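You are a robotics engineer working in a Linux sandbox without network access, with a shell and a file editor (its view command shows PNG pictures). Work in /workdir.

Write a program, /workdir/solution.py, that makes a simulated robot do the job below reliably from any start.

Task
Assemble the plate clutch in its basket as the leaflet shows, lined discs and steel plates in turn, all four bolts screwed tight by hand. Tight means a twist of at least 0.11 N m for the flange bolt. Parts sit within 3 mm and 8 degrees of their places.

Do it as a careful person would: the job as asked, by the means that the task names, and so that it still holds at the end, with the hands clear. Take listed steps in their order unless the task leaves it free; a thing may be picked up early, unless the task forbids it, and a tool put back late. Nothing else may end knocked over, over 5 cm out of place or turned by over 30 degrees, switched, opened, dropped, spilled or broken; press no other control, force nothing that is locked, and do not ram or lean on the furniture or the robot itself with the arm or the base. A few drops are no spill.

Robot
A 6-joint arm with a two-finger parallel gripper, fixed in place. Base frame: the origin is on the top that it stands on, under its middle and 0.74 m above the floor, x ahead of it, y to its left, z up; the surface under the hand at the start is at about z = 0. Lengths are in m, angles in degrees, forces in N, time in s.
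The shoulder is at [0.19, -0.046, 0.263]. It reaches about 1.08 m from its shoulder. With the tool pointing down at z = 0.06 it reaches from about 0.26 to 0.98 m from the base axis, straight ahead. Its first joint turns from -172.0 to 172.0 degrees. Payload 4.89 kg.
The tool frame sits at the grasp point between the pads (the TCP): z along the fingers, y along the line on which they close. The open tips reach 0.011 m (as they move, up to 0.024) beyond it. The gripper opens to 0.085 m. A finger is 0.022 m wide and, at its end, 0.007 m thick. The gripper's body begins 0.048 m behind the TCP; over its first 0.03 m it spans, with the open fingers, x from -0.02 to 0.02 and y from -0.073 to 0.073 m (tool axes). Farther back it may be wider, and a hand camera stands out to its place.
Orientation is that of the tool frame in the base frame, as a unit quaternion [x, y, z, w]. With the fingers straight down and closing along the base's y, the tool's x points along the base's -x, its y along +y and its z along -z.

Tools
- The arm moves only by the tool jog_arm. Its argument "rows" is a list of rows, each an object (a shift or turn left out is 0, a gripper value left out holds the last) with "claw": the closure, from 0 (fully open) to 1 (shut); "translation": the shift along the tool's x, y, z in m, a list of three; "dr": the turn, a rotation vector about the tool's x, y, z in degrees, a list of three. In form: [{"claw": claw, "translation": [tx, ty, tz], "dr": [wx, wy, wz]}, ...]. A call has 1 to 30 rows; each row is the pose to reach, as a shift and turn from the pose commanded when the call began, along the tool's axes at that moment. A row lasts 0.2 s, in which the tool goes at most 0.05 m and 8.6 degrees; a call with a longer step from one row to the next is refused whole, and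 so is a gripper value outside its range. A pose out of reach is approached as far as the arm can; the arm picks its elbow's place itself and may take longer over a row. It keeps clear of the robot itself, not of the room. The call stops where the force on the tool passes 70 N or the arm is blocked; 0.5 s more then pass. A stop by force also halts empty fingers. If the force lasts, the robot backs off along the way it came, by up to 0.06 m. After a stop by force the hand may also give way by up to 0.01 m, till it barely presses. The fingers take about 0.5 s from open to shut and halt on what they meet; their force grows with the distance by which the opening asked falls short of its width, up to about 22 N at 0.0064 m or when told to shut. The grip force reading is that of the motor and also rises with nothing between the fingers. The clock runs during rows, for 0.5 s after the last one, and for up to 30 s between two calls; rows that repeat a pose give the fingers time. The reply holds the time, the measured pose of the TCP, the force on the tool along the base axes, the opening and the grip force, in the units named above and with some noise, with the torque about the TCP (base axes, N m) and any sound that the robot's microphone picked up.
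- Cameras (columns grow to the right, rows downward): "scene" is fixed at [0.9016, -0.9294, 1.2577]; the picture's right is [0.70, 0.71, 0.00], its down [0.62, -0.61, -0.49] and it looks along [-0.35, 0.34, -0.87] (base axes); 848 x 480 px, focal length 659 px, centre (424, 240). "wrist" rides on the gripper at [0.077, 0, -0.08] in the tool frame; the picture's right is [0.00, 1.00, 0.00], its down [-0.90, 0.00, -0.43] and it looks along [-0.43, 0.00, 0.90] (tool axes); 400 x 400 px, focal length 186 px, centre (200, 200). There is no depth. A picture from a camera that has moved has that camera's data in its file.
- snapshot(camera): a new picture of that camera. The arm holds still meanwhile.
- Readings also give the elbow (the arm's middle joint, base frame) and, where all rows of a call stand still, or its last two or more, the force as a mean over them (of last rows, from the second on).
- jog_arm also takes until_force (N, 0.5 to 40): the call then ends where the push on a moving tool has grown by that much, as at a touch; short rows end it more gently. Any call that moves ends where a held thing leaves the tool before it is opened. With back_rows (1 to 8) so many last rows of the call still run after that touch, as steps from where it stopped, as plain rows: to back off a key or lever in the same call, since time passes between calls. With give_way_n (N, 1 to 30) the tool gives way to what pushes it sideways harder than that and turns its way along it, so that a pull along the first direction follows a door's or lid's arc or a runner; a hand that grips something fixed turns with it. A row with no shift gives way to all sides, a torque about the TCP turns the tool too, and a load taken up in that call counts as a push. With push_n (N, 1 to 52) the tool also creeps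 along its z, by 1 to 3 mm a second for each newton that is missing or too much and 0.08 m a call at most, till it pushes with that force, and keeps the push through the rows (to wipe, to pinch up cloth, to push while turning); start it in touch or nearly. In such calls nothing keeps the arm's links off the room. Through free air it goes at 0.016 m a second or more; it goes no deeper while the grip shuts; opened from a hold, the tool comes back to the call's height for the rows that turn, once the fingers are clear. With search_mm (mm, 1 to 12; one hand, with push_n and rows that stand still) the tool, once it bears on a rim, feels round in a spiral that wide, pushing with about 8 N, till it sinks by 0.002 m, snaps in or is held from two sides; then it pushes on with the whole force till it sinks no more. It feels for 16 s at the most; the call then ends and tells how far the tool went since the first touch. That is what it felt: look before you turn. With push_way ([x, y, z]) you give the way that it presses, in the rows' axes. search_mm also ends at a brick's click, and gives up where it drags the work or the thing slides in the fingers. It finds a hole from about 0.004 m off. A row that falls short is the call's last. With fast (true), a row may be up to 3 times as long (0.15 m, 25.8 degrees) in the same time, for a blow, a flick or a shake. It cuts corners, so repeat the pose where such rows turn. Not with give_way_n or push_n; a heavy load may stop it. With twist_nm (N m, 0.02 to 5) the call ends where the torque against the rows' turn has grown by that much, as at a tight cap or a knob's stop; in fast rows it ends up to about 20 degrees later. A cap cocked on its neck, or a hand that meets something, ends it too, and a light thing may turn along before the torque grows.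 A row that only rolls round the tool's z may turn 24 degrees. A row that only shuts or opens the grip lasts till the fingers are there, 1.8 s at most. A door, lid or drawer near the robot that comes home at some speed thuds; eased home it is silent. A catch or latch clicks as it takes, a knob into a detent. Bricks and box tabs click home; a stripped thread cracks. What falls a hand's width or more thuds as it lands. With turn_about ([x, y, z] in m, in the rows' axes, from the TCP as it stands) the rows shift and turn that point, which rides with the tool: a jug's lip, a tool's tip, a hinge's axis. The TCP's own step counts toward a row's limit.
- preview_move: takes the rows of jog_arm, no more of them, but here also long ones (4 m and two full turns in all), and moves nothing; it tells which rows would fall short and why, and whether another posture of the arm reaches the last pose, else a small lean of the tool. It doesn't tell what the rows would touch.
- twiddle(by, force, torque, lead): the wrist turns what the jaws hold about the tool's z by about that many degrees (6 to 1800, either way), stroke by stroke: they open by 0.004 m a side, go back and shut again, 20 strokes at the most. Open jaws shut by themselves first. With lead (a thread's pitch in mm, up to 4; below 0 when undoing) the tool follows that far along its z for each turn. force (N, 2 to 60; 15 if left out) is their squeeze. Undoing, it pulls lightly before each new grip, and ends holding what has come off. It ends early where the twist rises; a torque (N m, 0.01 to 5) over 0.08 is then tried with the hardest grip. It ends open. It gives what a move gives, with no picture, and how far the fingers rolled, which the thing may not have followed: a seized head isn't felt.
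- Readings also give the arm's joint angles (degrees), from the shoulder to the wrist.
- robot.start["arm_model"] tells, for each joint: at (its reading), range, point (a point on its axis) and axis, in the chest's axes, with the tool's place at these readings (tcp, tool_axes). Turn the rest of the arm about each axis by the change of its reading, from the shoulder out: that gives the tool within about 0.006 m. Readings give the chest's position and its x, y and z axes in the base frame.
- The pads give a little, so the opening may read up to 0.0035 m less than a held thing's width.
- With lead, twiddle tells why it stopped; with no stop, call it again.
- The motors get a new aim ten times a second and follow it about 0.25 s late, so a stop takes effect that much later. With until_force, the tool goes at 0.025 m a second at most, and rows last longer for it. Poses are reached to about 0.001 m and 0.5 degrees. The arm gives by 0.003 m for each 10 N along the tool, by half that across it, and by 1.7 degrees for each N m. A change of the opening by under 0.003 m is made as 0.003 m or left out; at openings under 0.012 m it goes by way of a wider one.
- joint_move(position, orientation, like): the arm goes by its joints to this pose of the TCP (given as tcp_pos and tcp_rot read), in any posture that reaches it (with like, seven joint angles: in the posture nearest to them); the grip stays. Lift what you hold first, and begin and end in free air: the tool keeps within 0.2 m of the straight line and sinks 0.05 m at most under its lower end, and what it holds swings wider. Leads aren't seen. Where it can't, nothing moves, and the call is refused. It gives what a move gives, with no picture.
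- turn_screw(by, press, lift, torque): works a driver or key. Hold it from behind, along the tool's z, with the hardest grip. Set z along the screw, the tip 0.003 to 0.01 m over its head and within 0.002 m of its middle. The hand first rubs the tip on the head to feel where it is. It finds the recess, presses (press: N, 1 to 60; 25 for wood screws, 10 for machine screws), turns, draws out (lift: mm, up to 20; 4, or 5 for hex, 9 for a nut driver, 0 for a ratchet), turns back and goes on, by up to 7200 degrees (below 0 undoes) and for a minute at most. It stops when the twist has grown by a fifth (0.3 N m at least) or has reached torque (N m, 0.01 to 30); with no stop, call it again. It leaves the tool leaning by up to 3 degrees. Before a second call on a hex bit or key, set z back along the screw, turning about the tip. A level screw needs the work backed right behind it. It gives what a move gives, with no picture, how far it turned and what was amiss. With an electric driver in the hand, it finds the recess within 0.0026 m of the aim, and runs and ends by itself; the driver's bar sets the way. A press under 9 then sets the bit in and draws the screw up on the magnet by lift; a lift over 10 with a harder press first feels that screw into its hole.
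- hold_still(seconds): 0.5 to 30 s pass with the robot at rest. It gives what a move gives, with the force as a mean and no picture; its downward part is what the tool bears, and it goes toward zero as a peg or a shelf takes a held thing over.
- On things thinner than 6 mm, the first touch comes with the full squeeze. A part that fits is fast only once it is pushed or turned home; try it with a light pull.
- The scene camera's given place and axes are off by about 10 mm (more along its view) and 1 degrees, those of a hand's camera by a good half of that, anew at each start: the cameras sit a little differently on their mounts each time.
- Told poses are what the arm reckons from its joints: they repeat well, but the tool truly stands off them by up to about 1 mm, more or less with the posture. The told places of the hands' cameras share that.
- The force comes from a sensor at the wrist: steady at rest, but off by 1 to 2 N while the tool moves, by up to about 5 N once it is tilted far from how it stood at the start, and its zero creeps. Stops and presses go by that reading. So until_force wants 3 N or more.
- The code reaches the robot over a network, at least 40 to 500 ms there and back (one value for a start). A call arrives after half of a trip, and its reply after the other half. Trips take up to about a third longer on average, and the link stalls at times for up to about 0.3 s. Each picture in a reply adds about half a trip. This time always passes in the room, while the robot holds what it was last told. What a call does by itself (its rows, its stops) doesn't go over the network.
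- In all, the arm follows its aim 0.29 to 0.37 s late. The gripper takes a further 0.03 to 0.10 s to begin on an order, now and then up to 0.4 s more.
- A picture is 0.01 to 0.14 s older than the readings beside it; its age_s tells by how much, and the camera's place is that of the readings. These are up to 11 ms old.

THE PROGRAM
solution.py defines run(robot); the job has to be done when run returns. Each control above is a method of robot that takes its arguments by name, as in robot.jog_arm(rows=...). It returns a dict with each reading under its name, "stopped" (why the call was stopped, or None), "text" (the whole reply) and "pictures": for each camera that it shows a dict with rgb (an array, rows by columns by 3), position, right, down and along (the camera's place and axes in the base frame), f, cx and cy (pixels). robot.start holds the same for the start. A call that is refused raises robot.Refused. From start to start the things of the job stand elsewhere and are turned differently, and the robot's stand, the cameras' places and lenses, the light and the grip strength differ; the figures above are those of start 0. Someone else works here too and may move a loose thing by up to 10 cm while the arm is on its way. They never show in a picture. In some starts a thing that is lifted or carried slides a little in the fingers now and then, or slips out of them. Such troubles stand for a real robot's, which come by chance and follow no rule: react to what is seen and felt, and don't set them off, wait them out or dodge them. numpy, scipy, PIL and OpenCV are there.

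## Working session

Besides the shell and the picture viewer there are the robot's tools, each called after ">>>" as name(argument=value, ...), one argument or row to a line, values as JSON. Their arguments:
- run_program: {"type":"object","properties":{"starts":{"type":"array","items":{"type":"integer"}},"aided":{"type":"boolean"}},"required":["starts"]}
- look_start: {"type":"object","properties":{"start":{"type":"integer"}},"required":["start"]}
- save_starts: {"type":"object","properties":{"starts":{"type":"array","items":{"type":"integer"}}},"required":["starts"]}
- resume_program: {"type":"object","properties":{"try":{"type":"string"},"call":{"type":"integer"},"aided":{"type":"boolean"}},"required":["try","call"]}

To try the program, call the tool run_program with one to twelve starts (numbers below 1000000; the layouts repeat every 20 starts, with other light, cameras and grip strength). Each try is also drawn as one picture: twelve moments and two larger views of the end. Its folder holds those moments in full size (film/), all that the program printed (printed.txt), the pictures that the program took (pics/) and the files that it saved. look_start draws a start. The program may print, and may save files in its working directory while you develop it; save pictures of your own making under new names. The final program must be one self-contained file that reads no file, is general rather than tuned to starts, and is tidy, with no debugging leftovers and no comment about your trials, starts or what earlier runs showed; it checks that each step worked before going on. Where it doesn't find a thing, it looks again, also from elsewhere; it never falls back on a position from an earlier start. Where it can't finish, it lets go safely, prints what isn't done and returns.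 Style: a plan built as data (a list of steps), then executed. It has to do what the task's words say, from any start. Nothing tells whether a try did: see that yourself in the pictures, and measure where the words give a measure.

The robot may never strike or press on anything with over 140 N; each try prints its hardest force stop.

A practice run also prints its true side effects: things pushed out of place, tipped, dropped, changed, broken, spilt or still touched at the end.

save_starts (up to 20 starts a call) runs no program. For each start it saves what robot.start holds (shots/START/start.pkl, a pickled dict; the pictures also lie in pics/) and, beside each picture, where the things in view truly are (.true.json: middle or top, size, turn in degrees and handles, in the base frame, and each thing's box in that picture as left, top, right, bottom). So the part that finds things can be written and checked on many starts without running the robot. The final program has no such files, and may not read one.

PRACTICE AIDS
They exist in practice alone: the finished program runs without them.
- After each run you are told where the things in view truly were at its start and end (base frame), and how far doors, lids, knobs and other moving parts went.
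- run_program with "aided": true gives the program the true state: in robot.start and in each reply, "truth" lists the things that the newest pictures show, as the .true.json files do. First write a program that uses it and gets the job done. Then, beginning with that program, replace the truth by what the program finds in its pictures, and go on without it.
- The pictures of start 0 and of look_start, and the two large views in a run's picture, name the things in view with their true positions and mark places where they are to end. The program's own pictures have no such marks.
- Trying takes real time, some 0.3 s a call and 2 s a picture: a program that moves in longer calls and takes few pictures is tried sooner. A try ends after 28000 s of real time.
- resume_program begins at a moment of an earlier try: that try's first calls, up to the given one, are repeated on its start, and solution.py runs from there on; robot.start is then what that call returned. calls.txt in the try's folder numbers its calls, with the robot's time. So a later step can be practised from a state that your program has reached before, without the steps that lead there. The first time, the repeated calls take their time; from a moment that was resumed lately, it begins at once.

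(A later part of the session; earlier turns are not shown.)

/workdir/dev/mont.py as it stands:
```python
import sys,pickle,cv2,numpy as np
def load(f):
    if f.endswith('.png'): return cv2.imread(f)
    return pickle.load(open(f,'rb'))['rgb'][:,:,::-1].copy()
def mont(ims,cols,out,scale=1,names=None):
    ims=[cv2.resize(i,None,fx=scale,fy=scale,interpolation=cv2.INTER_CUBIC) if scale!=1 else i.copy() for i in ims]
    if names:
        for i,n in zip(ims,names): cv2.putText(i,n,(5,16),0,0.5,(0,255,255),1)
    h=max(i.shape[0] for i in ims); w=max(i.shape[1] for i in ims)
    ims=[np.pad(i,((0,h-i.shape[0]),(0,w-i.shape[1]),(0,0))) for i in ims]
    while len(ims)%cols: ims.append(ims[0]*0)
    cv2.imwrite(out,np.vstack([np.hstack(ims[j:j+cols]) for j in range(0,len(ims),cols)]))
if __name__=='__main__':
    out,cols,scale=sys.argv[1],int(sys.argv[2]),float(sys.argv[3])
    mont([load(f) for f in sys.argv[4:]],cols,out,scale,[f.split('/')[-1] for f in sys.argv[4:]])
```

```bash
cd /workdir; cat src/g_job.py
```

```text
# ---------------------------------------------------------------- handling

@dataclass(frozen=True)
class Seat:
    """The heights of a part's middle on the way into its place, and how it is pushed in."""
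    meets: float            # where it can first run into something
    caught: float           # from where on it falls home by itself
    let_go: float
    push: float = 0.0       # N, with which to feel for the way in


SEATS = {WASHER: Seat(0.069, 0.067, 0.048, 5.0), CENTRE: Seat(0.089, 0.085, 0.068, 12.0),
         DISC: Seat(0.0835, 0.0818, 0.079), PLATE: Seat(0.083, 0.081, 0.078), COVER: Seat(0.103, 0.09, 0.072, 8.0),
         PUSH_PIECE: Seat(0.085, 0.081, 0.072, 6.0), SPRING: Seat(0.1035, 0.099, 0.085, 4.0),
         BOLT: Seat(0.1015, 0.0985, 0.094, 6.0)}
PUSH_PIECE_ON_POST = Seat(0.106, 0.1025, 0.096, 6.0)
HOVER = 0.035               # how far over a grasp the last look is taken
PROBES = [radius * heading(angle) for radius, count in ((0.0, 1), (0.001, 6), (0.002, 10))
          for angle in np.arange(0, 360, 360 / count)]     # where a level hand, whose hold is slight, tries for a hole
OVER_BASKET = 0.122         # the height at which a part waits over its place
SURVEY = ((0.03, 0.2), (-0.3, -0.1, 0.1, 0.3))      # where the camera looks down from, in the board's axes
WIDE_SURVEY = ((0.02, 0.13, 0.24), (-0.4, -0.2, 0.0, 0.2, 0.4))


@dataclass(eq=False)
class Held:
    """The part in the fingers."""
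    part: object
    frame: Frame            # in the tool's frame
    hold: Hold
    taken: Frame            # where the tool stood in taking it
    failures: int = 0


class Hand:
    """Finds parts, takes them and lowers them into place."""

    def __init__(self, robot):
        self.arm = Arm(robot)
        self.eyes = Eyes(self.arm)
        self.bench, self.held = None, None
        self.stale = True           # whether the bench may have changed since it was surveyed
        self.shunned = []           # the frames of grasps that came to nothing

    def survey(self, xs, ys):
        basket = self.bench.basket
        views = [self.eyes.look_down(placed([x, y * (-1) ** k, 0], basket), 0.19, basket[YAW], OPEN)
                 for k, x in enumerate(xs) for y in ys]
        if self.bench.top is None:
            self.bench.map_table(views)
        self.bench.refresh(views)
        self.stale = False

    def look_in(self):
        """A picture straight down into the basket."""
        self.bench.things = [thing for thing in self.bench.things if not self.bench.in_basket(thing.pose)]
        return self.eyes.look_down(self.bench.basket, 0.125, self.bench.basket[YAW], 0.05)

    def search_basket(self, part):
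        basket = self.bench.basket
        views = [self.look_in()] + [self.eyes.look_down(placed([0.04, y, 0], basket), 0.14, basket[YAW])
                                    for y in (-0.05, 0.05)]
        self.bench.find_astray(part, views)

    def locate(self, part):
        """Looks for the loose parts of this kind, in more places for as long as one of them is missing."""
        if self.held:
            return
        if self.stale:
            self.survey(*SURVEY)
        if self.bench.missing(part):
            self.search_basket(part)
        if sum(thing.part is part for thing in self.bench.things) < self.bench.loose[part]:
            self.survey(*WIDE_SURVEY)

    def look_closely(self, point):
        """Measures the parts round this point anew, from straight above and from one side."""
        basket, views = self.bench.basket, []
        aside = heading(basket[YAW] + 90.0)
        for spot in (point[:3] + 0.06 * np.sign((point - basket)[:3] @ aside) * aside, point[:3]):
            option = self.choose([Option(Frame.tool(spot * [1, 1, 0] - CAMERA_OFFSET * heading(side) + height * UP, side),
                                         (height - 0.13) / 0.03)
                                  for side in basket[YAW] + SIDES[::3] for height in (0.13, 0.16, 0.19)], (OPEN,))
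            views.append(self.eyes.look(option.frame, OPEN) if option else self.eyes.look_down(spot, 0.19, basket[YAW]))
        self.bench.refresh(views, point, 0.03)

    def choose(self, options, widths=None, floor=0.0, without=None):
        """The least awkward of the options that leaves the hand room and that the arm reaches, or None."""
        def awkward(option):
            frame = option.frame
            shunned = sum(apart(frame.place, other.place) < 0.004 and frame.angle_to(other) < 12 for other in self.shunned)
            return option.awkward + 2 * shunned + (frame.tilt < 30) * abs(wrap(frame.side - self.bench.basket[YAW])) / 360

        solids, ranked = self.bench.solids(floor, without), []
        for cost, option in sorted(((awkward(option), option) for option in options), key=lambda pair: pair[0]):
            if sum(other <= cost for other, _ in ranked) >= 4:
                break
            if self.arm.may_reach(option.frame):
                room = clearance(option.frame, widths or (option.hold.before, option.hold.width), solids, floor)
                if room > 0.0003:
                    ranked.append((cost + 4 * max(0.0, 1 - room / 0.0035) ** 2, option))
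        ranked.sort(key=lambda pair: pair[0])
        return next((option for _, option in ranked[:8] if self.arm.reaches(option.frame)), None)

    def astray(self, part):
        """The things of this kind that are in the basket without being home."""
        return [thing for thing in self.bench.things if thing.part is part and self.bench.in_basket(thing.pose)]

    def candidates(self, part):
        """What to take next: one that is astray, or else the surest of its kind, those that lie and near ones first."""
        bench = self.bench
        things = sorted((thing for thing in bench.things if thing.part is part), key=lambda thing: -thing.sureness)
        return self.astray(part) or sorted(things[:bench.loose[part]],
                                           key=lambda thing: (thing.upright, apart(thing.pose, bench.basket)))

    def fetch(self, part):
        """Takes a loose part of this kind so that it can go straight to its place, shifting it first if need be."""
        bench = self.bench
        if self.held and self.held.failures > 1:
            self.lay_down()
        for _ in range(4):
            if self.held:
                return
            ways = (shifting_grasps, fitting_grasps) if self.astray(part) else (fitting_grasps, shifting_grasps)
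            for thing in self.candidates(part)[:1]:
                missed = any(apart(thing.pose, frame.place) < 0.06 for frame in self.shunned)
                if not self.astray(part) and (missed or isinstance(part, Turned) and not thing.upright):
                    self.look_closely(thing.pose)
            things = self.candidates(part)
            for grasps, thing in product(ways, things):
                option = self.choose(grasps(thing, bench.under(thing)), floor=bench.under(thing), without=thing)
                if option:
                    self.take(thing, option)
                    if grasps is shifting_grasps:
                        self.lay_down()
                    break
            else:
                self.stale = True
                raise Trouble(f'no {part.name} is within reach' if things else f'no {part.name} is to be seen')
        if not self.held:
            raise Trouble(f'the {part.name} cannot be laid where it is easy to take')

    def take(self, thing, option):
        arm, part, hold, pose, frame = self.arm, thing.part, option.hold, thing.pose, option.frame
        way = -frame.axes.apply(UP) if part in (CENTRE, COVER) else UP
        arm.travel(frame.shifted(HOVER * way), hold.before)
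        self.shunned.append(frame)
        self.stale = True
        if not self.bench.in_basket(pose):
            pose = self.bench.confirm(thing, self.eyes.snap())
            if pose is None:
                raise Trouble(f'the {part.name} is not where it was seen')
            frame = Frame.of(pose) * Frame.of(thing.pose).inv() * frame
        self.bench.things.remove(thing)
        if arm.lower(frame, 0.005, 4.0, way) and arm.tool.place[Z] > frame.place[Z] + 0.0012:
            raise Trouble(f'the fingers met something on the way to the {part.name}')
        arm.grip(*hold.stages)
        if hold.spread:
            arm.spread(hold.spread)
        self.held = Held(part, in_hand(part, pose, arm.tool), hold, arm.tool)
        self.check_hold()
        arm.rise()
        self.check_hold()
        self.shunned.pop()
        self.stale = False

    def check_hold(self):
        held = self.held
        if not held.hold.held[0] <= self.arm.width <= held.hold.held[1]:
            self.abandon()
            raise Trouble(f'the fingers do not hold the {held.part.name}')

    def abandon(self):
        """Ends a doubtful hold. Unless the fingers are shut on nothing, they let go where they took the part."""
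        arm, held = self.arm, self.held
        self.held, self.stale = None, True
        if arm.width > 0.003 and np.linalg.norm(arm.tool.place - held.taken.place) > 0.005:
            arm.travel(held.taken.shifted(HOVER * UP))
            arm.lower(held.taken, 0.005, 3.0)
        arm.let_go(held.hold.after)

    def measure_held(self):
        """Measures how a flat part sits in the fingers, which hide what shows the turn of the centre."""
        held, tool, view = self.held, self.arm.tool, self.eyes.snap()
        part, turning = held.part, () if held.part is CENTRE else held.part.turning
        guesses = [tool * Frame(held.frame.place, Rot.from_euler('y', swing, degrees=True) * held.frame.axes)
                   for swing in (0, 3.5, -3.5)]
        pose = max((scan(part, guess.pose, [view], 0.003, 0.001, part.turns(4.5 * len(turning), 1.5),
                         np.arange(-0.004, 0.0091, 0.001)) for guess in guesses), key=lambda found: found[1])[0]
        level = fit(part, pose * [1, 1, 1, 1, 0, 0], [view], (X, Y, Z) + turning)
        pose = plainer(part, level, fit(part, pose, [view], (X, Y, Z, PITCH, ROLL) + turning), [view])
        if score(part, pose, [view])[0] > 0.4:
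            held.frame = tool.inv() * Frame.of(pose)
        elif part in RINGS:
            self.abandon()
            raise Trouble(f'the {part.name} is not to be seen on the fingers')

    def carrying(self, poses):
        """The options of holding the part at these poses. A level hand comes best from the side away from the arm."""
        for pose, awkward in poses:
            frame = Frame.of(pose) * self.held.frame.inv()
            wrist = bearing(frame.axes.apply(-UP))
            yield Option(frame, awkward + (frame.tilt > 30) * abs(wrap(wrist - bearing(frame.place - COLUMN))) / 60,
                         self.held.hold, np.array(pose))

    def release(self):
        hold, self.held = self.held.hold, None
        self.arm.let_go(hold.after)
        self.arm.rise(0.145)

    def free_stands(self):
        """Poses for the held ring on blocks that bear none."""
        bench, lay = self.bench, self.held.taken * self.held.frame
        for spot in placed([[*stand, STAND_TOP + self.held.part.height / 2] for stand in STANDS], bench.basket):
            if all(apart(spot, thing.pose) > 0.08 for thing in bench.things) and apart(spot, COLUMN) > 0.3:
                yield from (([*spot, lay.pose[YAW] + turn, 0, 0], apart(spot, lay.place) / 0.3) for turn in SIDES)

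    def free_spots(self):
        """Poses for the held part on the board, as it lay before. One that stood on its head is tipped over."""
        bench, held, lay = self.bench, self.held, self.held.taken * self.held.frame
        flat, axes, fall = isinstance(held.part, Flat), lay.axes, 0.0005
        if not flat and held.part is not SPRING and axes.apply(UP)[Z] < -0.9:
            axes, fall = Rot.from_rotvec(55 * heading(held.taken.side - 90.0), degrees=True) * axes, 0.005
        axis = axes.apply(UP)
        rest = held.part.height / 2 if flat else held.part.drop(np.degrees(np.arccos(np.clip(axis[Z], -1, 1))))
        spots = placed(box(np.arange(0.02, 0.2, 0.02), np.arange(-0.36, 0.37, 0.02), (BOARD_TOP + rest + fall,)), bench.basket)
        rooms = beside(spots, bench.solids(BOARD_TOP)).min(axis=1) - (held.part.radius if flat else 0.0)
        facing = bearing(axis) if abs(axis[Z]) < 0.9 else held.taken.side
        for (spot, room), turn in product(zip(spots, rooms), (0, 45, -45, 90, -90)):
            if room > 0.005 and apart(spot, COLUMN) > 0.33:
                yield (Frame(spot, axes).turned(bench.basket[YAW] + turn - facing).pose,
                       max(0.0, 0.04 - room) / 0.005 + apart(spot, lay.place) / 0.3 + abs(turn) / 90)

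    def lay_down(self):
        """Lays the held part where there is room all round it, and looks how it came to rest."""
        arm, bench, part, hold = self.arm, self.bench, self.held.part, self.held.hold
        poses = self.free_stands() if part in RINGS else self.free_spots()
        option = self.choose(self.carrying(poses), (hold.width, hold.after), BOARD_TOP)
        if option is None:
            raise Trouble(f'there is no room to lay the {part.name} down')
        arm.travel(option.frame.shifted(0.02 * UP))
        self.check_hold()
        arm.lower(option.frame.shifted(-0.001 * UP), 0.002, 3.0)
        self.release()
        if isinstance(part, Turned):
            self.look_closely(option.pose)
        else:
            view = self.eyes.look_down(option.pose, 0.15, bench.basket[YAW], OPEN)
            bench.refresh([view], option.pose, 0.03)

    def insert(self, spots, yaws, seat):
        """Lowers the held part into the best of these spots and lets go."""
        arm, held = self.arm, self.held
        part, flat = held.part, isinstance(held.part, Flat)
        heights = (OVER_BASKET,) if flat else np.linspace(seat.let_go, seat.caught - 0.0015, 4)
        leans = (0, -4, -8) if held.frame.tilt > 45 else (0,)       # a level hand may need its wrist a little higher
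        poses = (((Frame.of([*spot[:2], z - part.height / 2, yaw, lean, 0]) * Frame(part.height / 2 * UP, Rot.identity())).pose,
                  (z - heights[0]) / 0.006 + 0.1 * rank - lean / 4)
                 for (rank, spot), z, yaw, lean in product(enumerate(spots), heights, yaws, leans))
        option = self.choose(self.carrying(poses), (held.hold.width, held.hold.after), 0.082 if flat else 0.0)
        held.failures += 1 if option else 2
        if option is None:
            raise Trouble(f'the hand has no room to put the {part.name} in')

        def tool_at(z):
            return Frame.of([*option.pose[:2], z, *option.pose[YAW:]]) * held.frame.inv()

        def height():
            return (arm.tool * held.frame).place[Z]

        arm.travel(tool_at(OVER_BASKET))
        self.check_hold()
        if flat:
            self.measure_held()
        lowest, caught = seat.let_go if flat else option.pose[Z], seat.caught
        if part in RINGS:
            lowest = max(lowest, CENTRE_RIM + 0.002 + fingertip(arm.width) - tool_at(0.0).place[Z])
            caught = max(caught, lowest + 0.0015)
        stopped = (arm.lower(tool_at(max(seat.meets + 0.003, lowest)), 0.005, 3.0)
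                   or arm.lower(tool_at(lowest), 0.0013, 3.5))
        if stopped and option.frame.tilt > 30:
            for offset in PROBES:
                if height() < caught:
                    break
                arm.move(tool_at(seat.meets + 0.0015).shifted(offset))
                arm.lower(tool_at(lowest).shifted(offset), 0.0013, 5.0)
        elif stopped and seat.push and height() > (lowest + 0.003 if flat else caught):
            arm.press(seat.push, search_mm=3)
        self.check_hold()
        if height() > caught:
            raise Trouble(f'the {part.name} did not go in')
        self.release()

    def recover(self, trouble=None):
        """Gets the hand out into free air after trouble."""
        if isinstance(trouble, Slip):
            self.held, self.stale = None, True
        self.arm.rise()
        if self.held:
            self.check_hold()


# ---------------------------------------------------------------- the clutch

THREAD_PITCH = 0.001
TIGHT = 0.11                # N m
HEAD_HIGH, HEAD_LOW = 0.0995, 0.093     # where the fingertips take a bolt that is just put in, and one that is home


class Job(Hand):
    """The steps of the plan. Each has an action and a check."""

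    def __init__(self, robot):
        super().__init__(robot)
        self.centre = None          # the pose of the splined centre in the basket
        self.sprung, self.filled, self.bolted = set(), set(), set()     # posts, by their bearings

    def post(self, angle, z=0.0):
        """The pose of a part that stands on the axis of this post."""
        return np.array([*placed(POST_CIRCLE * heading(angle), self.centre)[:2], z, 0, 0, 0])

    def posts(self, but):
        return [self.post(angle) for angle in POST_BEARINGS if angle not in but]

    def find_bench(self, step):
        self.bench = Bench(self.eyes.find_basket())

    def bench_is_known(self, step):
        return self.bench is not None

    def turn_of(self, part):
        """The yaw at which a flat part meshes: with the centre's splines and posts, or with the basket's."""
        return (self.centre if part in (PLATE, COVER) else self.bench.basket)[YAW]

    def fit_flat(self, step):
        part = step.part
        self.locate(part)
        if part in RINGS and self.astray(part):
            return self.coax(self.astray(part)[0])
        self.fetch(part)
        yaws = SIDES if part is WASHER else self.turn_of(part) + np.arange(0, 360, part.period)
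        self.insert([self.centre if part is COVER else self.bench.basket], yaws, SEATS[part])

    def coax(self, ring):
        """Wiggles a ring that hangs on the splines or in the slots, with the fingertips on its face."""
        arm, basket = self.arm, self.bench.basket
        top = ring.pose[Z] + ring.part.height / 2
        frame = tips_at([*basket[:2], top], basket[YAW], 0.0, OPEN)
        arm.travel(frame.at_height(0.115), OPEN)
        arm.lower(frame.shifted(-0.003 * UP), 0.0015, 3.0)
        turn = wrap(self.turn_of(ring.part) - ring.pose[YAW], ring.part.period)
        arm.jog([arm.row(arm.aim.turned(share * turn + wiggle)) for share, wiggle
                 in ((0.3, 0), (0.6, 0), (1, 0), (1, 3), (1, 6), (1, 2), (1, -2), (1, -6), (1, -3), (1, 0))], push_n=3)
        arm.rise(0.145)

    def flat_is_home(self, step):
        """It is seen on the basket's axis at its height. A plate's teeth are hidden there."""
        part, view = step.part, self.look_in()
        model = part.outline if part is PLATE else part
        home = np.array([*self.bench.basket[:2], step.height, self.turn_of(part), 0, 0])
        pose = scan(model, home, [view], 0.003, 0.001, model.turns(9, 1.5), (-0.001, 0.0, 0.001))[0]
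        pose = fit(model, pose, [view], (X, Y, Z) + model.turning, (2.0, 1.5))
        if judged(model, pose, [view]).sureness < 0.45 or pose[Z] > step.height + 0.003:
            return False
        if part is CENTRE:
            home = self.centre = np.array([*pose[:2], step.height, pose[YAW], 0, 0])
        self.measure_posts(view)
        self.bench.fix(Thing(part, home))
        return True

    def measure_posts(self, view):
        """Notes which posts no longer show their dark hole in a bright ring, and measures the centre by the others."""
        if self.centre is None:
            return
        ends = {angle: around(1, POST_END, phase=angle) for angle in POST_BEARINGS}
        self.filled = set()
        for angle, edges in ends.items():
            pose = scan(Flat('post', marks=(edges,)), self.centre, [view], 0.0025, 0.0005)[0]
            hole, ring = (view.brightness(arc(radius, 0.02, at=POST_CIRCLE * heading(angle)), pose)
                          for radius in (0.001, 0.0037))
            if np.percentile(hole, 80) > np.percentile(ring, 20) - 0.25:
                self.filled.add(angle)
        if len(self.filled) < 4:
            posts = Flat('posts', marks=tuple(ends[angle] for angle in ends if angle not in self.filled))
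            pose = scan(posts, self.centre, [view], 0.0005, 0.0005, np.arange(-5, 6))[0]
            pose = fit(posts, pose, [view], (X, Y, YAW), (1.5, 1.0))
            if score(posts, pose, [view])[0] > 0.5:
                self.centre = pose

    def fit_push_piece(self, step):
        """One that is taken lying is only stood in a post, to be taken from above at the next attempt."""
        self.locate(PUSH_PIECE)
        self.fetch(PUSH_PIECE)
        if self.held.frame.tilt > 45:
            self.insert(self.posts(but=()), SIDES, PUSH_PIECE_ON_POST)
        else:
            self.insert([self.bench.basket], SIDES, SEATS[PUSH_PIECE])

    def push_piece_is_home(self, step):
        """Its dark collar hides the shaft's bright end all round, and the centre's boss shows all round the collar."""
        view, basket = self.look_in(), self.bench.basket
        collar, boss = view.brightness(arc(0.0065, 0.0705), basket), view.brightness(arc(0.0122, 0.0655), basket)
        self.measure_posts(view)
        self.bench.things += [Thing(PUSH_PIECE, self.post(angle, 0.0985)) for angle in self.filled]
        if np.percentile(collar, 85) > np.percentile(boss, 25) - 0.1:
            return False
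        self.bench.fix(Thing(PUSH_PIECE, basket + [0, 0, step.height, 0, 0, 0]))
        return True

    def fit_spring(self, step):
        self.locate(SPRING)
        self.fetch(SPRING)
        self.insert(self.posts(but=self.sprung), SIDES, SEATS[SPRING])

    def spring_is_home(self, step):
        """It is seen right down in its pocket, with the end of the post in its middle."""
        view = self.look_in()
        self.measure_posts(view)
        for angle in set(POST_BEARINGS) - self.sprung - self.filled:
            poses = [self.post(angle, step.height + rise) for rise in (0.0, 0.016, 0.027)]
            patch = Patch(view, poses[1], 'blue', 0)
            likes = [likeness(SPRING, pose, [patch], 0.0775) for pose in poses]
            if likes[0] >= max(0.4, *likes):
                self.sprung.add(angle)
                self.bench.fix(Thing(SPRING, poses[0]))
        return len(self.sprung) >= step.count

    def fit_bolt(self, step):
        """A bolt that stands in a post is screwed home. If there is none, one is put in first."""
        def stands(thing):
            return abs(thing.axis[Z]) > 0.9 and any(apart(thing.pose, post) < 0.006 for post in self.posts(but=()))

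        self.locate(BOLT)
        if not self.filled - self.bolted or not all(map(stands, self.astray(BOLT))):
            self.fetch(BOLT)
            self.insert(self.posts(but=self.bolted), SIDES, SEATS[BOLT])
            self.measure_posts(self.look_in())
        for angle in list(self.filled - self.bolted)[:1]:
            self.screw(self.post(angle))
            self.bolted.add(angle)
            self.bench.fix(Thing(BOLT, self.post(angle, step.height)))

    def bolt_is_tight(self, step):
        """It was felt to be tight, and it is seen in its post."""
        self.measure_posts(self.look_in())
        return len(self.bolted & self.filled) >= step.count

    def screw(self, post):
        """Turns the bolt in this post home, stroke by stroke, and tightens it."""
        arm, hold = self.arm, HOLDS[BOLT]

        def rolls(frame, to, step=ROW_ROLL):
            angles = np.linspace(0, to - arm.wrist, 2 + int(abs(to - arm.wrist) / step))[1:]
            return [dict(translation=arm.row(frame)['translation'], dr=[0, 0, float(angle)]) for angle in angles]

        def wind_back(tips, to):
            frame = Frame(np.array([*post[:2], tips + fingertip(hold.width)]), arm.aim.axes)
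            rows = rolls(frame, to)
            arm.jog([dict(translation=rows[0]['translation'], claw=claw(hold.after))] * 2 + rows + [dict(rows[-1], claw=1.0)])
            if not hold.held[0] < arm.width < 0.0195:
                self.stale = True
                arm.grip(hold.after)
                raise Trouble('the bolt is not in its post')

        tips = HEAD_HIGH
        frame = tips_at([*post[:2], tips], self.bench.basket[YAW], 0.0, hold.width)
        arm.travel(frame.shifted(0.015 * UP), hold.before, 0.145)
        if arm.lower(frame, 0.002, 4.0):
            raise Trouble('the fingers met the head of the bolt')
        for _ in range(12):
            wind_back(tips, -WRIST_LIMIT)
            if arm.jog(rolls(arm.aim, WRIST_LIMIT), push_n=2, twist_nm=0.1):
                wind_back(tips, -100.0)
                if self.tighten():
                    return arm.rise(0.145)
            tips = max(HEAD_LOW, tips - 1.15 * THREAD_PITCH)
        arm.grip(hold.after)
        raise Trouble('the bolt does not get tight')

    def tighten(self):
        """Twists on till the head's corners force the jaws apart. Returns whether that took enough torque."""
        arm = self.arm

        def feel(*rows):
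            arm.jog(list(rows))
            return arm.reading['wrist_torque'][Z], arm.width

        feel(*(dict(dr=[0, 0, 6.0 * k]) for k in range(1, 16)))
        twists, widths = zip(*(feel(dict(dr=[0, 0, 5.0])) for _ in range(12)))
        idle = np.mean([feel(dict(claw=claw(HOLDS[BOLT].after)))[0] for _ in range(3)])
        return np.ptp(widths) > 0.001 and np.mean(sorted(twists)[-3:]) - idle > TIGHT

    def stand_clear(self):
        """Puts down whatever is still held, at worst where it was taken, and takes the hand up out of the way."""
        with suppress(Trouble):
            self.recover()
            if self.held:
                self.lay_down()
        if self.held:
            self.abandon()
        self.arm.rise(0.3)
```

```bash
cd /workdir; cat dev/wrap.py dev/inject.py dev/lib.py dev/build.sh dev/t12.py; ls runs | tail -20
```

```text
import pickle as _pk, time as _tm, traceback as _tb
_LOG = open('log.txt', 'w', buffering=1)
_print = print
def log(*a): _print(*a, file=_LOG)
def print(*a): log('PRINT', *a); _print(*a)
np.set_printoptions(suppress=True, linewidth=250, precision=1)
_NM={'centre washer':WASHER,'splined centre':CENTRE,'lined disc':DISC,'toothed steel plate':PLATE,'spring cover':COVER,'push piece':PUSH_PIECE,'blue spring':SPRING,'flange bolt':BOLT}
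def _p(pose): return None if pose is None else np.array(pose,float) * [1000, 1000, 1000, 1, 1, 1]
class Spy:
    truth = None
    def __init__(s, robot):
        s.robot = robot; s.start = robot.start; s.Refused = robot.Refused; s.n = 0; s.last = robot.start
    def __getattr__(s, name):
        def call(**kw):
            s.n += 1
            r = getattr(s.robot, name)(**kw)
            if name == 'snapshot':
                pic = dict(r['pictures'][kw['camera']]); Spy.truth = r.get('truth')
                pic.update({k: s.last[k] for k in ('tcp_pos', 'tcp_rot', 'width')}, truth=r.get('truth'))
                _pk.dump(pic, open(f'p{s.n:03d}.pkl', 'wb')); log(s.n, 'SNAP')
            elif name == 'preview_move': log(s.n, 'preview', r['text'][:110].replace('\n', ' '))
            else:
                s.last = r
                std = ('time','tcp_pos','tcp_rot','ft_force','wrist_torque','width','grasp_force','joint angles','elbow','joints allow','chest','mean force')
                extra = [l[:70] for l in r['text'].split('\n') if not l.startswith(std)]
                f = Frame(np.array(r['tcp_pos']), Rot.from_quat(r['tcp_rot']))
                log(s.n, 't%.0f' % r['time'], len(kw.get('rows', [])), *[f'{k[:5]}={v}' for k, v in kw.items() if k not in ('rows', 'push_way')], (f.place * 1000).round(1), 's%.0f l%.0f' % (wrap(f.side), f.tilt), 'j%.0f' % r['joint angles'][-1], 'F', r['ft_force'], 'Tz', r['wrist_torque'][2], 'w%.1f' % (r['width'] * 1000), 'g%.0f' % r['grasp_force'], *extra)
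            return r
        return call
def _err(part, pose):
    ts = [t for t in Spy.truth or [] if _NM.get(t['name']) is part]
    if not ts or pose is None: return ''
    t = min(ts, key=lambda t: np.linalg.norm(t['centre'] - pose[:3]))
    return f"err {(pose[:3] - t['centre']) * 1000} yaw {wrap(pose[YAW] - t['yaw'], getattr(part, 'period', 360)):.1f} tilt {t['tilt']}"
def _hook(cls, name, before=None, after=None):
    old = getattr(cls, name)
    def new(self, *a, **k):
        if before: before(self, *a, **k)
        r = old(self, *a, **k)
        if after: after(self, r, *a, **k)
        return r
    setattr(cls, name, new)
def _things(b): return ' | '.join(f'{t.part.name[-6:]} {_p(t.pose)[:5].round().astype(int).tolist()} {t.sureness:.2f}' for t in b.things)
_hook(Eyes, 'find_basket', after=lambda s, r: log('# CAL', s.mount * 1000, _p(r)))
_hook(Hand, 'survey', lambda s, xs, ys: log('# survey', len(xs)), lambda s, r, *a: log('# things', _things(s.bench)))
_hook(Hand, 'search_basket', lambda s, p: log('# search basket'), lambda s, r, p: log('# astray', [(_p(t.pose), round(t.sureness, 2), _err(p, t.pose)) for t in s.astray(p)], [(t['centre'], t['tilt']) for t in Spy.truth or [] if _NM.get(t['name']) is p and s.bench.in_basket(t['centre'])]))
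_hook(Hand, 'look_closely', lambda s, p: log('# closely', p[:3] * 1000), lambda s, r, p: log('# near', [(t.part.name, _p(t.pose), round(t.sureness, 2), _err(t.part, t.pose)) for t in s.bench.things if apart(t.pose, p) < 0.04]))
_hook(Hand, 'take', lambda s, t, o: log('# take', t.part.name, _p(t.pose), 'awk %.1f' % o.awkward, 'side %.0f tilt %.0f' % (wrap(o.frame.side), o.frame.tilt), 'room %.1f' % (1000 * clearance(o.frame, (o.hold.before,), s.bench.solids(s.bench.under(t), t), 0))))
_hook(Bench, 'confirm', after=lambda s, r, t, v: log('# confirm', _p(r), _err(t.part, r)))
_hook(Hand, 'measure_held', lambda s: setattr(s, '_was', (s.arm.tool * s.held.frame).pose), lambda s, r: log('# held', _p((s.arm.tool * s.held.frame).pose - s._was), _err(s.held.part, (s.arm.tool * s.held.frame).pose)))
def _peek(s):
    if s.held and isinstance(s.held.part, Turned) and getattr(s, '_peek', False):
        s._peek = False; s.eyes.snap(); pose = (s.arm.tool * s.held.frame).pose
        log('# small held', _p(pose), _err(s.held.part, pose))
_hook(Hand, 'check_hold', after=lambda s, r: _peek(s))
_hook(Hand, 'insert', lambda s, *a: setattr(s, '_peek', Spy.truth is not None))
_hook(Hand, 'abandon', lambda s: log('# abandon'))
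_hook(Job, 'coax', lambda s, r: log('# coax'))
_hook(Hand, 'lay_down', lambda s: log('# lay down'))
_hook(Hand, 'insert', lambda s, *a: log('# insert', s.held.part.name, _p(s.held.frame.pose)), lambda s, r, *a: log('# inserted'))
_hook(Job, 'measure_posts', after=lambda s, r, v: log('# centre', _p(s.centre), _err(CENTRE, s.centre), s.filled))
_hook(Job, 'tighten', after=lambda s, r: log('# tight', r))
_perform, _run = perform, run
def perform(job, step, troubles):
    log('#### STEP', step.name, job.arm.robot.n)
    _save(job, step)
    check = step.check
    def checked(job, step):
        r = check(job, step)
        log('# check', r, [(t['centre'], t['tilt']) for t in Spy.truth or [] if _NM.get(t['name']) is step.part and job.bench.in_basket(t['centre'])], [_p(t.pose) for t in job.bench.things if job.bench.in_basket(t.pose)] if job.bench else '')
        return r
    return _perform(job, Step(step.name, step.action, checked, step.part, step.height, step.count), troubles)
_PARTS = [WASHER, CENTRE, DISC, PLATE, COVER, PUSH_PIECE, SPRING, BOLT]
def _save(job, step):
    b = job.bench
    if b is None: return
    _pk.dump(dict(step=step.name, call=job.arm.robot.n, mount=job.eyes.mount, white=job.eyes.white, basket=b.basket, top=b.top, walls=b.walls, fittings=b.fittings, ledges=b.ledges, home=[(_PARTS.index(t.part), t.pose) for t in b.home], loose=[b.loose[p] for p in _PARTS],
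                  things=[(_PARTS.index(t.part), t.pose, t.sureness) for t in b.things], stale=job.stale, centre=job.centre, sprung=job.sprung, bolted=job.bolted),
             open(f'state{[s.name for s in PLAN].index(step.name):02d}.pkl', 'wb'))
def _load(job, f):
    d = _pk.load(open(f, 'rb')); b = job.bench = Bench(d['basket']); job.eyes.mount, job.eyes.white = d['mount'], d['white']
    b.top, b.walls, b.fittings = d['top'], d['walls'], d['fittings']; b.ledges = d['ledges']; b.home = [Thing(_PARTS[k], p) for k, p in d['home']]; b.loose = dict(zip(_PARTS, d['loose'])); b.things = [Thing(_PARTS[k], p, s) for k, p, s in d['things']]
    job.stale, job.centre, job.sprung, job.bolted = d['stale'], d['centre'], d['sprung'], d['bolted']; job.filled = set(job.bolted)
    return [s.name for s in PLAN].index(d['step'])
RESUME, UNTIL = None, 99
def run(robot):
    global PLAN
    try:
        robot = Spy(robot)
        job, troubles = Job(robot), (Trouble, robot.Refused)
        first = _load(job, RESUME) if RESUME else 0
        left = list(PLAN)[first:UNTIL]
        while left and perform(job, left[0], troubles): left.pop(0)
        try: job.stand_clear()
        except troubles as t: print('standing clear', t)
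        print('LEFT', [s.name for s in left][:1], 'time', job.arm.reading['time'])
    except Exception:
        log(_tb.format_exc()); print('CRASH', _tb.format_exc()[-300:])

import os as _os, re as _re
_START = int(_re.search(r'start(\d+)', _os.getcwd()).group(1)); _rng = np.random.default_rng(_START)
if _START % 2: PLAN = [PLAN[k] for k in (0, 1, 2, 3, 4, 11)]; _DROPS = {WASHER: 3, CENTRE: 2, DISC: 1, PLATE: 1, COVER: 2}
else: PLAN = [PLAN[k] for k in (0, 1, 2, 11, 12, 13, 14, 15, 16)]; _DROPS = {SPRING: 3, BOLT: 3}
Job.screw = lambda s, p: log('# would screw')
class _Drop(Slip): pass
def _drop(s):
    if not getattr(s, '_arm_drop', False): return
    s._arm_drop = False; part = s.held.part; _DROPS[part] -= 1; arm = s.arm
    if part in RINGS: arm.move(arm.aim.shifted(-0.033 * UP).turned(7.0))
    else:
        centred = _rng.random() < (0.35 if isinstance(part, Turned) else 0.4 if part is WASHER else 0.6)
        off = 0.001 if centred else _rng.uniform(0.005, 0.04 if part.name != 'splined centre' and part is not COVER else 0.02)
        arm.move(arm.aim.shifted(off * heading(_rng.uniform(0, 360)) + _rng.uniform(0, 0.018) * UP), settle=1)
        log('# DROP', part.name, 'off %.0f' % (off * 1000))
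    arm.let_go(s.held.hold.after); raise _Drop('dropped on purpose')
_hook(Hand, 'check_hold', after=lambda s, r: _drop(s))
_hook(Hand, 'insert', lambda s, *a: setattr(s, '_arm_drop', _DROPS.get(s.held.part, 0) > 0 and s.held.frame.tilt < 30 and (s.held.part is not SPRING or len(s.sprung) >= 3 - _DROPS[SPRING])))
_nos = [0]
def _rec(s, r, t=None):
    if isinstance(t, _Drop): s.stale = False
    _nos[0] = _nos[0] + 1 if str(t).startswith('no ') else 0
    if _nos[0] > 1: _nos[0] = 0; raise RuntimeError('giving up')
_hook(Hand, 'recover', after=_rec)
ATTEMPTS = 8
import sys,glob,pickle,json,os
sys.path.insert(0,'/workdir/dev')
from mont import mont
for _f in sorted(glob.glob('/workdir/src/[a-y]_*.py')): exec(compile(open(_f).read(),_f,'exec'))
def L(f): return pickle.load(open(f,'rb'))
def V(f,mount=(0,)*6,white=(1,1,1)):
    c=L(f) if isinstance(f,str) else f
    hand=(Frame(np.array(c['tcp_pos']),Rot.from_quat(c['tcp_rot'])),c['width']) if c.get('tcp_pos') is not None and c['rgb'].shape[1]==400 else None
    return View(c,hand,mount,white)
def draw(v,items,scale=3,crop=None,mask=False):
    im=cv2.resize(np.asarray(v.picture['rgb'])[:,:,::-1].copy(),None,fx=scale,fy=scale,interpolation=cv2.INTER_CUBIC)
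    if mask:
        m=cv2.resize(v.clear,None,fx=scale,fy=scale); cs,_=cv2.findContours((m>0.5).astype(np.uint8),cv2.RETR_LIST,1); cv2.drawContours(im,cs,-1,(0,255,255),1)
    allp=[]
    for part,pose in items:
        px=v.project(placed(part.edges[:,:3] if isinstance(part,Flat) else part.rims.reshape(-1,3),np.array(pose,float))); allp.append(px)
        for p in px:
            if abs(p).max()<2000: cv2.circle(im,tuple(np.rint(((p+0.5)*scale-0.5)*16).astype(int)),14,(0,0,255),-1,cv2.LINE_AA,4)
    if crop:
        c=(np.vstack(allp).min(0)+np.vstack(allp).max(0))/2*scale; im=cv2.getRectSubPix(im,(crop,crop),(float(round(c[0]))-.5,float(round(c[1]))-.5))
    return im
def truth(s): return json.load(open(f'/workdir/shots/{s%20}/pics/000_scene.true.json'))['things']
np.set_printoptions(suppress=True,linewidth=200,precision=4)
RUNS=sorted(glob.glob('/workdir/runs/02[01]_start1??'))
def RV(d,n,I=None):
    I=I or L(d+'/info.pkl'); return V(d+f'/p{n:03d}.pkl',I['mount'],I['white'])
def survey_views(d):
    I=L(d+'/info.pkl'); ns=[int(f[-7:-4]) for f in sorted(glob.glob(d+'/p[0-9]*.pkl'))]
    return I,[RV(d,n,I) for n in ns if I['n0']<n<=I['n1']]
class FakeRobot:
    def __init__(s,b):
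        f=Frame.tool([b[0],b[1],0.165],0); j1=bearing(f.place-COLUMN)-np.degrees(np.arcsin(0.133/apart(f.place,COLUMN)))
        s.start=dict(tcp_pos=f.place,tcp_rot=f.axes.as_quat(),width=0.05); s.start['joint angles']=[0]*6+[wrap(j1+180)]
    def preview_move(s,rows): return dict(text='')
PARTS=[WASHER, CENTRE, DISC, PLATE, COVER, PUSH_PIECE, SPRING, BOLT]
def job_of(f):
    d=L(f); j=Job(FakeRobot(d['basket'])); b=j.bench=Bench(d['basket']); j.eyes.mount,j.eyes.white=d['mount'],d['white']
    b.top,b.walls=d['top'],np.array([np.append(w,-1.0)[:8] for w in d['walls']]); b.things=[Thing(PARTS[k],p,s) for k,p,s in d['things']]; j.centre=d['centre']
    if 'ledges' in d: b.ledges,b.fittings,b.loose=d['ledges'],d['fittings'],dict(zip(PARTS,d['loose']))
    return j
def views(d,lo,hi):
    S=L(f'runs/{d}/state01.pkl'); return [V(f,S['mount'],S['white']) for f in sorted(glob.glob(f'runs/{d}/p[0-9]*.pkl')) if lo<=int(f[-7:-4])<=hi]
def show(v,p,sc=3,n=330): return draw(v,[(Flat('x',((0.0001,0.0),)),np.array([*p[:3],0,0,0]))],sc,n)
def P(p): return None if p is None else (np.array(p)*[1e3,1e3,1e3,1,1,1][:len(p)]).round(1).tolist()
#!/bin/bash
# usage: build.sh [python line appended to the practice build] | build.sh final
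cd /workdir
if [ "$1" = final ]; then cat src/*.py > solution.py; else cat src/*.py dev/wrap.py > solution.py; echo "$1" >> solution.py; fi
python3 -m py_compile solution.py && rm -rf __pycache__ && wc -l solution.py
# every look_in view of a run: searches for things that are not there, and changes between successive views
from lib import *
import re,time
def looks(d):
    Ls=open(f'runs/{d}/log.txt').read().split('\n'); out=[]; step=-1; S=L(f'runs/{d}/state01.pkl')
    for l in Ls:
        if l.startswith('#### STEP'): step+=1
        if l.endswith('SNAP') and step>0:
            v=V(f'runs/{d}/p{int(l.split()[0]):03d}.pkl',S['mount'],S['white'])
            if apart(v.position,S['basket'])<0.012 and abs(v.hand[0].place[Z]-0.125)<0.003 and abs(v.hand[1]-0.05)<0.004: out.append((step,v))
    return S,out
if __name__=='__main__':
  for d in sys.argv[1:]:
    S,ls=looks(d); j=Job(FakeRobot(S['basket'])); b=j.bench=Bench(S['basket']); b.top=L(f'runs/{d}/state02.pkl')['top']; out=[]
    cal=views(d,2,S['call'])[-4:-1]; t=time.time()
    for part in (WASHER,CENTRE): 
        hs=np.arange(0.0465,0.09,0.004)-part.circles[0][1]; out.append('%s %.2f'%(part.name[-6:],judged(part,fit_slanted(part,b.basket,cal,0.044 if part is WASHER else 0.016,hs),cal).sureness))
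    out.append('t%.0f'%(time.time()-t))
    for i,(step,v) in enumerate(ls):
        st=PLAN[step]; part=st.part; last=i+1==len(ls) or ls[i+1][0]!=step; b.things=[]
        if not last or isinstance(part,Turned): b.find_astray(part,[v]); out.append(f"{step}{'*' if last else ''}:"+','.join(f"r{1000*apart(t.pose,b.basket):.0f} z{t.pose[Z]*1000:.0f} p{t.pose[PITCH]:.0f} s{t.sureness:.2f}" for t in b.things))
        b.things=[]
        if part is BOLT:
            j.measure_posts(v)
            if last:
                for a in j.filled-j.bolted: j.bolted.add(a); b.fix(Thing(BOLT,j.post(a,0.088)))
        else:
            j.look_in=lambda:v; r=st.check(j,st)
            if r!=last: out.append(f'CHECK {step} {r}')
        if last and step<19:
            b.things=[]; b.find_astray(PLAN[step+1].part,[v])
            if b.things: out.append(f'FALSE {step+1} '+str([(P(t.pose),round(t.sureness,2)) for t in b.things]))
    print(d[-3:],*out,sep=' | ')
027_start100
028_start100
029_start100
030_start100
031_start124
031_start125
031_start127
031_start129
031_start131
031_start133
031_start136
031_start137
032_start141
032_start142
032_start143
032_start144
032_start147
032_start148
032_start155
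032_start158
```

```bash
cd /workdir; for r in 141 143 147 155; do echo == $r; grep -E '^(#|PRINT)' runs/032_start$r/log.txt | grep -v '# things' | cut -c1-230 | head -24; done
```

```text
== 141
#### STEP find the basket 0
# CAL [-3.1  1.8  8.9 11.4 -4.4  0.1] [ 296.5 -415.2    0.     0.1    0.     0. ]
# check True [] []
#### STEP centre washer 12
# survey 2
# take centre washer [ 496.6 -380.4   21.     0.1    0.     0. ] awk 0.0 side 0 tilt 0 room 10.0
# confirm [ 496.1 -380.    21.     0.1    0.     0. ] err [-0.9  0.   0. ] yaw -89.9 tilt 0
# insert centre washer [ -0.    0.   20.1   0.3   0.1 179.9]
# DROP centre washer off 40
PRINT centre washer: dropped on purpose
# check False [([0.33, -0.388, 0.046], 0)] []
# search basket
# astray [(array([ 328.8, -388. ,   45.1,    0. ,   -3.2,    3.6]), 0.7, 'err [-1.2 -0.  -0.9] yaw -82.0 tilt 0')] [([0.33, -0.388, 0.046], 0)]
PRINT centre washer: no centre washer is within reach
# check False [([0.33, -0.388, 0.046], 0)] []
# survey 2
# search basket
# astray [(array([ 328.7, -388. ,   44.4,    0. ,   -4.3,    3.4]), 0.68, 'err [-1.3  0.  -1.6] yaw -82.0 tilt 0')] [([0.33, -0.388, 0.046], 0)]
PRINT centre washer: no centre washer is within reach
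PRINT CRASH ution.py", line 1904, in new
== 143
#### STEP find the basket 0
# CAL [-0.5 -2.8  5.1  5.1  9.7  3.1] [ 297.8 -414.9    0.    -0.1    0.     0. ]
# check True [] []
#### STEP centre washer 12
# survey 2
# take centre washer [ 498.1 -380.    21.    -0.1    0.     0. ] awk 0.0 side -0 tilt 0 room 10.0
# confirm [ 497.6 -379.7   21.    -0.1    0.     0. ] err [0.6 0.3 0. ] yaw -90.1 tilt 0
# insert centre washer [  0.1   0.   19.6   0.3  -0.1 180. ]
# DROP centre washer off 39
PRINT centre washer: dropped on purpose
# check False [([0.263, -0.44, 0.046], 0)] []
# search basket
# astray [(array([ 263.4, -439.9,   44.2,    0. ,    0.6,   -0.6]), 0.89, 'err [ 0.4  0.1 -1.8] yaw -86.0 tilt 0')] [([0.263, -0.44, 0.046], 0)]
PRINT centre washer: no centre washer is within reach
# check False [([0.263, -0.44, 0.046], 0)] []
# survey 2
# search basket
# astray [(array([ 263.4, -440. ,   44.5,    0. ,    0.3,   -0.9]), 0.88, 'err [ 0.4 -0.  -1.5] yaw -86.0 tilt 0')] [([0.263, -0.44, 0.046], 0)]
PRINT centre washer: no centre washer is within reach
PRINT CRASH ution.py", line 1904, in new
== 147
#### STEP find the basket 0
# CAL [-1.   4.7 -3.5  4.7 -6.9 13.1] [ 346.7 -414.     0.    -0.4    0.     0. ]
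# check True [] []
#### STEP centre washer 12
# survey 2
# take centre washer [ 547.1 -378.8   21.    -0.4    0.     0. ] awk 0.0 side -0 tilt 0 room 10.0
# confirm [ 546.3 -378.7   21.    -0.4    0.     0. ] err [-0.7  1.3  0. ] yaw -90.4 tilt 0
# insert centre washer [ -0.7   0.   19.6  -0.   -0.2 180. ]
# DROP centre washer off 32
PRINT centre washer: dropped on purpose
# check False [([0.317, -0.413, 0.047], 2)] []
# search basket
# astray [(array([ 315.9, -411.9,   45.1,   -0. ,   -0.6,    2.1]), 0.8, 'err [-1.1  1.1 -1.9] yaw -62.0 tilt 2')] [([0.317, -0.413, 0.047], 2)]
PRINT centre washer: no centre washer is within reach
# check False [([0.317, -0.413, 0.047], 2)] []
# survey 2
# search basket
# astray [(array([ 315.9, -411.8,   44.5,   -0. ,   -0.9,    1.7]), 0.82, 'err [-1.1  1.2 -2.5] yaw -62.0 tilt 2')] [([0.317, -0.413, 0.047], 2)]
PRINT centre washer: no centre washer is within reach
PRINT CRASH ution.py", line 1904, in new
== 155
#### STEP find the basket 0
# CAL [ -0.4   1.9   4.6  -4.  -11.1  10.4] [ 346.7 -364.1    0.    -0.1    0.     0. ]
# check True [] []
#### STEP centre washer 12
# survey 2
# take centre washer [ 546.5 -328.7   21.    -0.1    0.     0. ] awk 0.0 side -0 tilt 0 room 10.0
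# confirm [ 546.6 -329.2   21.    -0.1    0.     0. ] err [-0.4  0.8  0. ] yaw -90.1 tilt 0
# insert centre washer [   0.4    0.    19.8   -0.3   -0.1 -180. ]
# DROP centre washer off 1
PRINT centre washer: dropped on purpose
# check False [([0.347, -0.322, 0.046], 180)] []
# search basket
# astray [(array([ 346.2, -321.3,   43.7,    0. ,    3.3,    2.2]), 0.67, 'err [-0.8  0.7 -2.3] yaw 89.0 tilt 180')] [([0.347, -0.322, 0.046], 180)]
PRINT centre washer: no centre washer is within reach
# check False [([0.347, -0.322, 0.046], 180)] []
# survey 2
# search basket
# astray [(array([ 346.3, -321.3,   43.7,    0. ,    3.2,    2.9]), 0.67, 'err [-0.7  0.7 -2.3] yaw 89.0 tilt 180')] [([0.347, -0.322, 0.046], 180)]
PRINT centre washer: no centre washer is within reach
PRINT CRASH ution.py", line 1904, in new
```

```bash
cd /workdir; grep -nE '^(#|PRINT)' runs/032_start144/log.txt | sed -n '/STEP spring 1/,$p' | cut -c1-330 | head -70
```

```text
111:#### STEP spring 1 81
113:# take spring [ 376.6 -525.6   27.     0.     0.     0. ] awk 0.0 side -30 tilt 0 room 8.2
117:# confirm [ 376.9 -525.2   27.     0.     0.     0. ] err [ 0.9 -0.2 -0. ] yaw -90.0 tilt 0
123:# small held [ 377.  -525.    27.   149.6    0.     0.3] err [ 1. -0. -0.] yaw 59.6 tilt 0
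125:# insert spring [  0.2   0.   23.1 180.    0.2 180. ]
129:# small held [ 329.3 -395.6  121.3  149.6    0.     0.3] err [ 1.3 -0.6 -0.7] yaw 59.6 tilt 0
131:# DROP spring off 7
133:PRINT spring 1: dropped on purpose
137:# centre [ 347.4 -415.3   68.    -0.5    0.     0. ] err [ 0.4 -0.3  0. ] yaw -0.5 tilt 0 set()
138:# check False [([0.335, -0.371, 0.085], 91)] []
139:# search basket
146:# astray [(array([ 334.3, -370.9,   83.8,  107.4,   90.2,    0. ]), 0.88, 'err [-0.7  0.1 -1.2] yaw -90.6 tilt 91')] [([0.335, -0.371, 0.085], 91)]
148:# take spring [ 334.3 -370.9   83.8  107.4   90.2    0. ] awk 0.0 side 107 tilt 0 room 2.2
154:# lay down
161:# closely [ 467.3 -395.8   20.6]
168:# near [('spring', array([ 466.8, -396.7,   18.3,  180.3,   89.6,    0. ]), 0.73, 'err [-1.2 -0.7 -1.7] yaw 90.3 tilt 90')]
170:# take spring [ 257.9 -519.9   27.     0.     0.     0. ] awk 0.0 side 0 tilt 0 room 9.9
174:# confirm [ 257.5 -520.3   27.     0.     0.     0. ] err [-0.5 -0.3 -0. ] yaw 27.0 tilt 0
179:# insert spring [ -0.3   0.   23.5 180.    0.1 180. ]
183:# small held [ 328.5 -395.5  122.3  150.5   -0.1    0. ] err [-0.5  0.5  0.3] yaw -152.5 tilt 0
190:# inserted
193:# centre [ 346.8 -415.6   68.     2.5    0.     0. ] err [-0.2 -0.6  0. ] yaw -0.5 tilt 0 set()
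194:# check True [([0.327, -0.398, 0.076], 0)] []
195:#### STEP spring 2 142
197:# take spring [ 498.2 -355.2   27.     0.     0.     0. ] awk 0.0 side 0 tilt 0 room 4.2
201:# confirm [ 498.5 -355.3   27.     0.     0.     0. ] err [ 0.5 -0.3 -0. ] yaw -22.0 tilt 0
207:# insert spring [ -0.2  -0.   23.5 180.    0.1 180. ]
211:# small held [ 366.6 -433.9  122.1  150.     0.2    0.2] err [0.6 0.1 0.1] yaw 157.0 tilt 0
213:# DROP spring off 1
215:PRINT spring 2: dropped on purpose
219:# centre [ 346.8 -415.7   68.     2.8    0.     0. ] err [-0.2 -0.7  0. ] yaw -0.2 tilt 0 set()
220:# check True [([0.367, -0.434, 0.076], 0), ([0.327, -0.398, 0.076], 0)] []
221:#### STEP spring 3 159
222:PRINT spring 3: no spring is within reach
226:# centre [ 346.8 -416.    68.     2.5    0.     0. ] err [-0.2 -1.   0. ] yaw -0.5 tilt 0 set()
227:# check False [([0.367, -0.434, 0.076], 0), ([0.327, -0.398, 0.076], 0)] []
228:# survey 2
246:# things d disc [337, -770, 26, 0, 0] 0.73 | d disc [507, -770, 26, 0, 0] 0.83 | d disc [337, -626, 26, 0, 0] 0.84 | d disc [507, -626, 26, 0, 0] 0.81 |  plate [338, -61, 25, 0, 0] 0.73 |  plate [507, -205, 25, 0, 0] 0.81 |  plate [337, -205, 25, 0, 0] 0.80 | spring [341, -533, 27, 0, 0] 0.75 | spring [469, -397, 20, 180, 89
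247:# closely [ 468.8 -396.5   19.8]
254:# near [('spring', array([ 466.8, -396.7,   18.2,    0.6,   90.8,    0. ]), 0.75, 'err [-1.2 -0.7 -1.8] yaw -89.4 tilt 90')]
256:# take spring [ 466.8 -396.7   18.2    0.6   90.8    0. ] awk 0.0 side 1 tilt 8 room 10.0
260:# confirm [ 466.8 -396.7   18.2    0.6   90.8    0. ] err [-1.2 -0.7 -1.8] yaw -89.4 tilt 90
265:# insert spring [ -8.2   0.   21.  180.   82.9 180. ]
269:# small held [ 328.8 -435.1  122.1  -75.2    0.    -0.2] err [-0.2  1.9 -0.9] yaw 99.8 tilt 1
274:# inserted
277:# centre [ 346.6 -416.    68.     2.8    0.     0. ] err [-0.4 -1.   0. ] yaw -0.2 tilt 0 set()
278:# check True [([0.367, -0.434, 0.076], 0), ([0.329, -0.436, 0.076], 0), ([0.327, -0.398, 0.076], 0)] []
279:#### STEP spring 4 202
281:# take spring [ 340.6 -533.3   27.     0.     0.     0. ] awk 0.0 side 0 tilt 0 room 4.5
285:# confirm [ 340.7 -533.3   27.     0.     0.     0. ] err [ 0.7 -0.3 -0. ] yaw -122.0 tilt 0
291:# insert spring [ -0.2  -0.   23.4 180.   -0.2 180. ]
295:# small held [ 364.3 -396.   121.6 -149.9   -0.1   -0.1] err [ 0.3 -0.  -0.4] yaw 58.1 tilt 0
297:# DROP spring off 22
299:PRINT spring 4: dropped on purpose
303:# centre [ 346.6 -416.1   68.     2.6    0.     0. ] err [-0.4 -1.1  0. ] yaw -0.4 tilt 0 set()
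304:# check False [([0.367, -0.434, 0.076], 0), ([0.329, -0.436, 0.076], 0), ([0.376, -0.378, 0.092], 0), ([0.327, -0.398, 0.076], 0)] []
305:# search basket
312:# astray [(array([ 376.6, -377.6,   87. ,    0. ,    0. ,    0. ]), 0.84, 'err [ 0.6  0.4 -5. ] yaw -154.0 tilt 0')] [([0.367, -0.434, 0.076], 0), ([0.329, -0.436, 0.076], 0), ([0.376, -0.378, 0.092], 0), ([0.327, -0.398, 0.076], 0)]
314:# take spring [ 376.6 -377.6   87.     0.     0.     0. ] awk 0.0 side 30 tilt 0 room 3.4
320:# insert spring [ -0.2   0.   23.7 180.    0.1 180. ]
324:# small held [ 364.4 -396.3  122.3 -150.     0.    -0.1] err [ 0.4  0.7 -5.7] yaw 56.0 tilt 0
329:# inserted
332:# centre [ 346.8 -416.2   68.     2.6    0.     0. ] err [-0.2 -1.2  0. ] yaw -0.4 tilt 0 {45.0}
333:# check False [([0.367, -0.434, 0.076], 0), ([0.329, -0.436, 0.076], 0), ([0.355, -0.404, 0.094], 53), ([0.327, -0.398, 0.076], 0)] []
334:# search basket
341:# astray [(array([ 354.6, -404.4,   88.2,   38.9,   90.6,    0. ]), 0.85, 'err [-0.4 -0.4 -5.8] yaw -104.1 tilt 53')] [([0.367, -0.434, 0.076], 0), ([0.329, -0.436, 0.076], 0), ([0.355, -0.404, 0.094], 53), ([0.327, -0.398, 0.076], 0)]
343:# take spring [ 354.6 -404.4   88.2   38.9   90.6    0. ] awk 4.2 side -51 tilt 15 room 2.5
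350:# lay down
358:# closely [ 467.3 -395.8   20.6]
366:# near [('spring', array([ 470.2, -397. ,   27. ,    0. ,    0. ,    0. ]), 0.76, 'err [-0.8 -1.  -0. ] yaw -105.0 tilt 0')]
```

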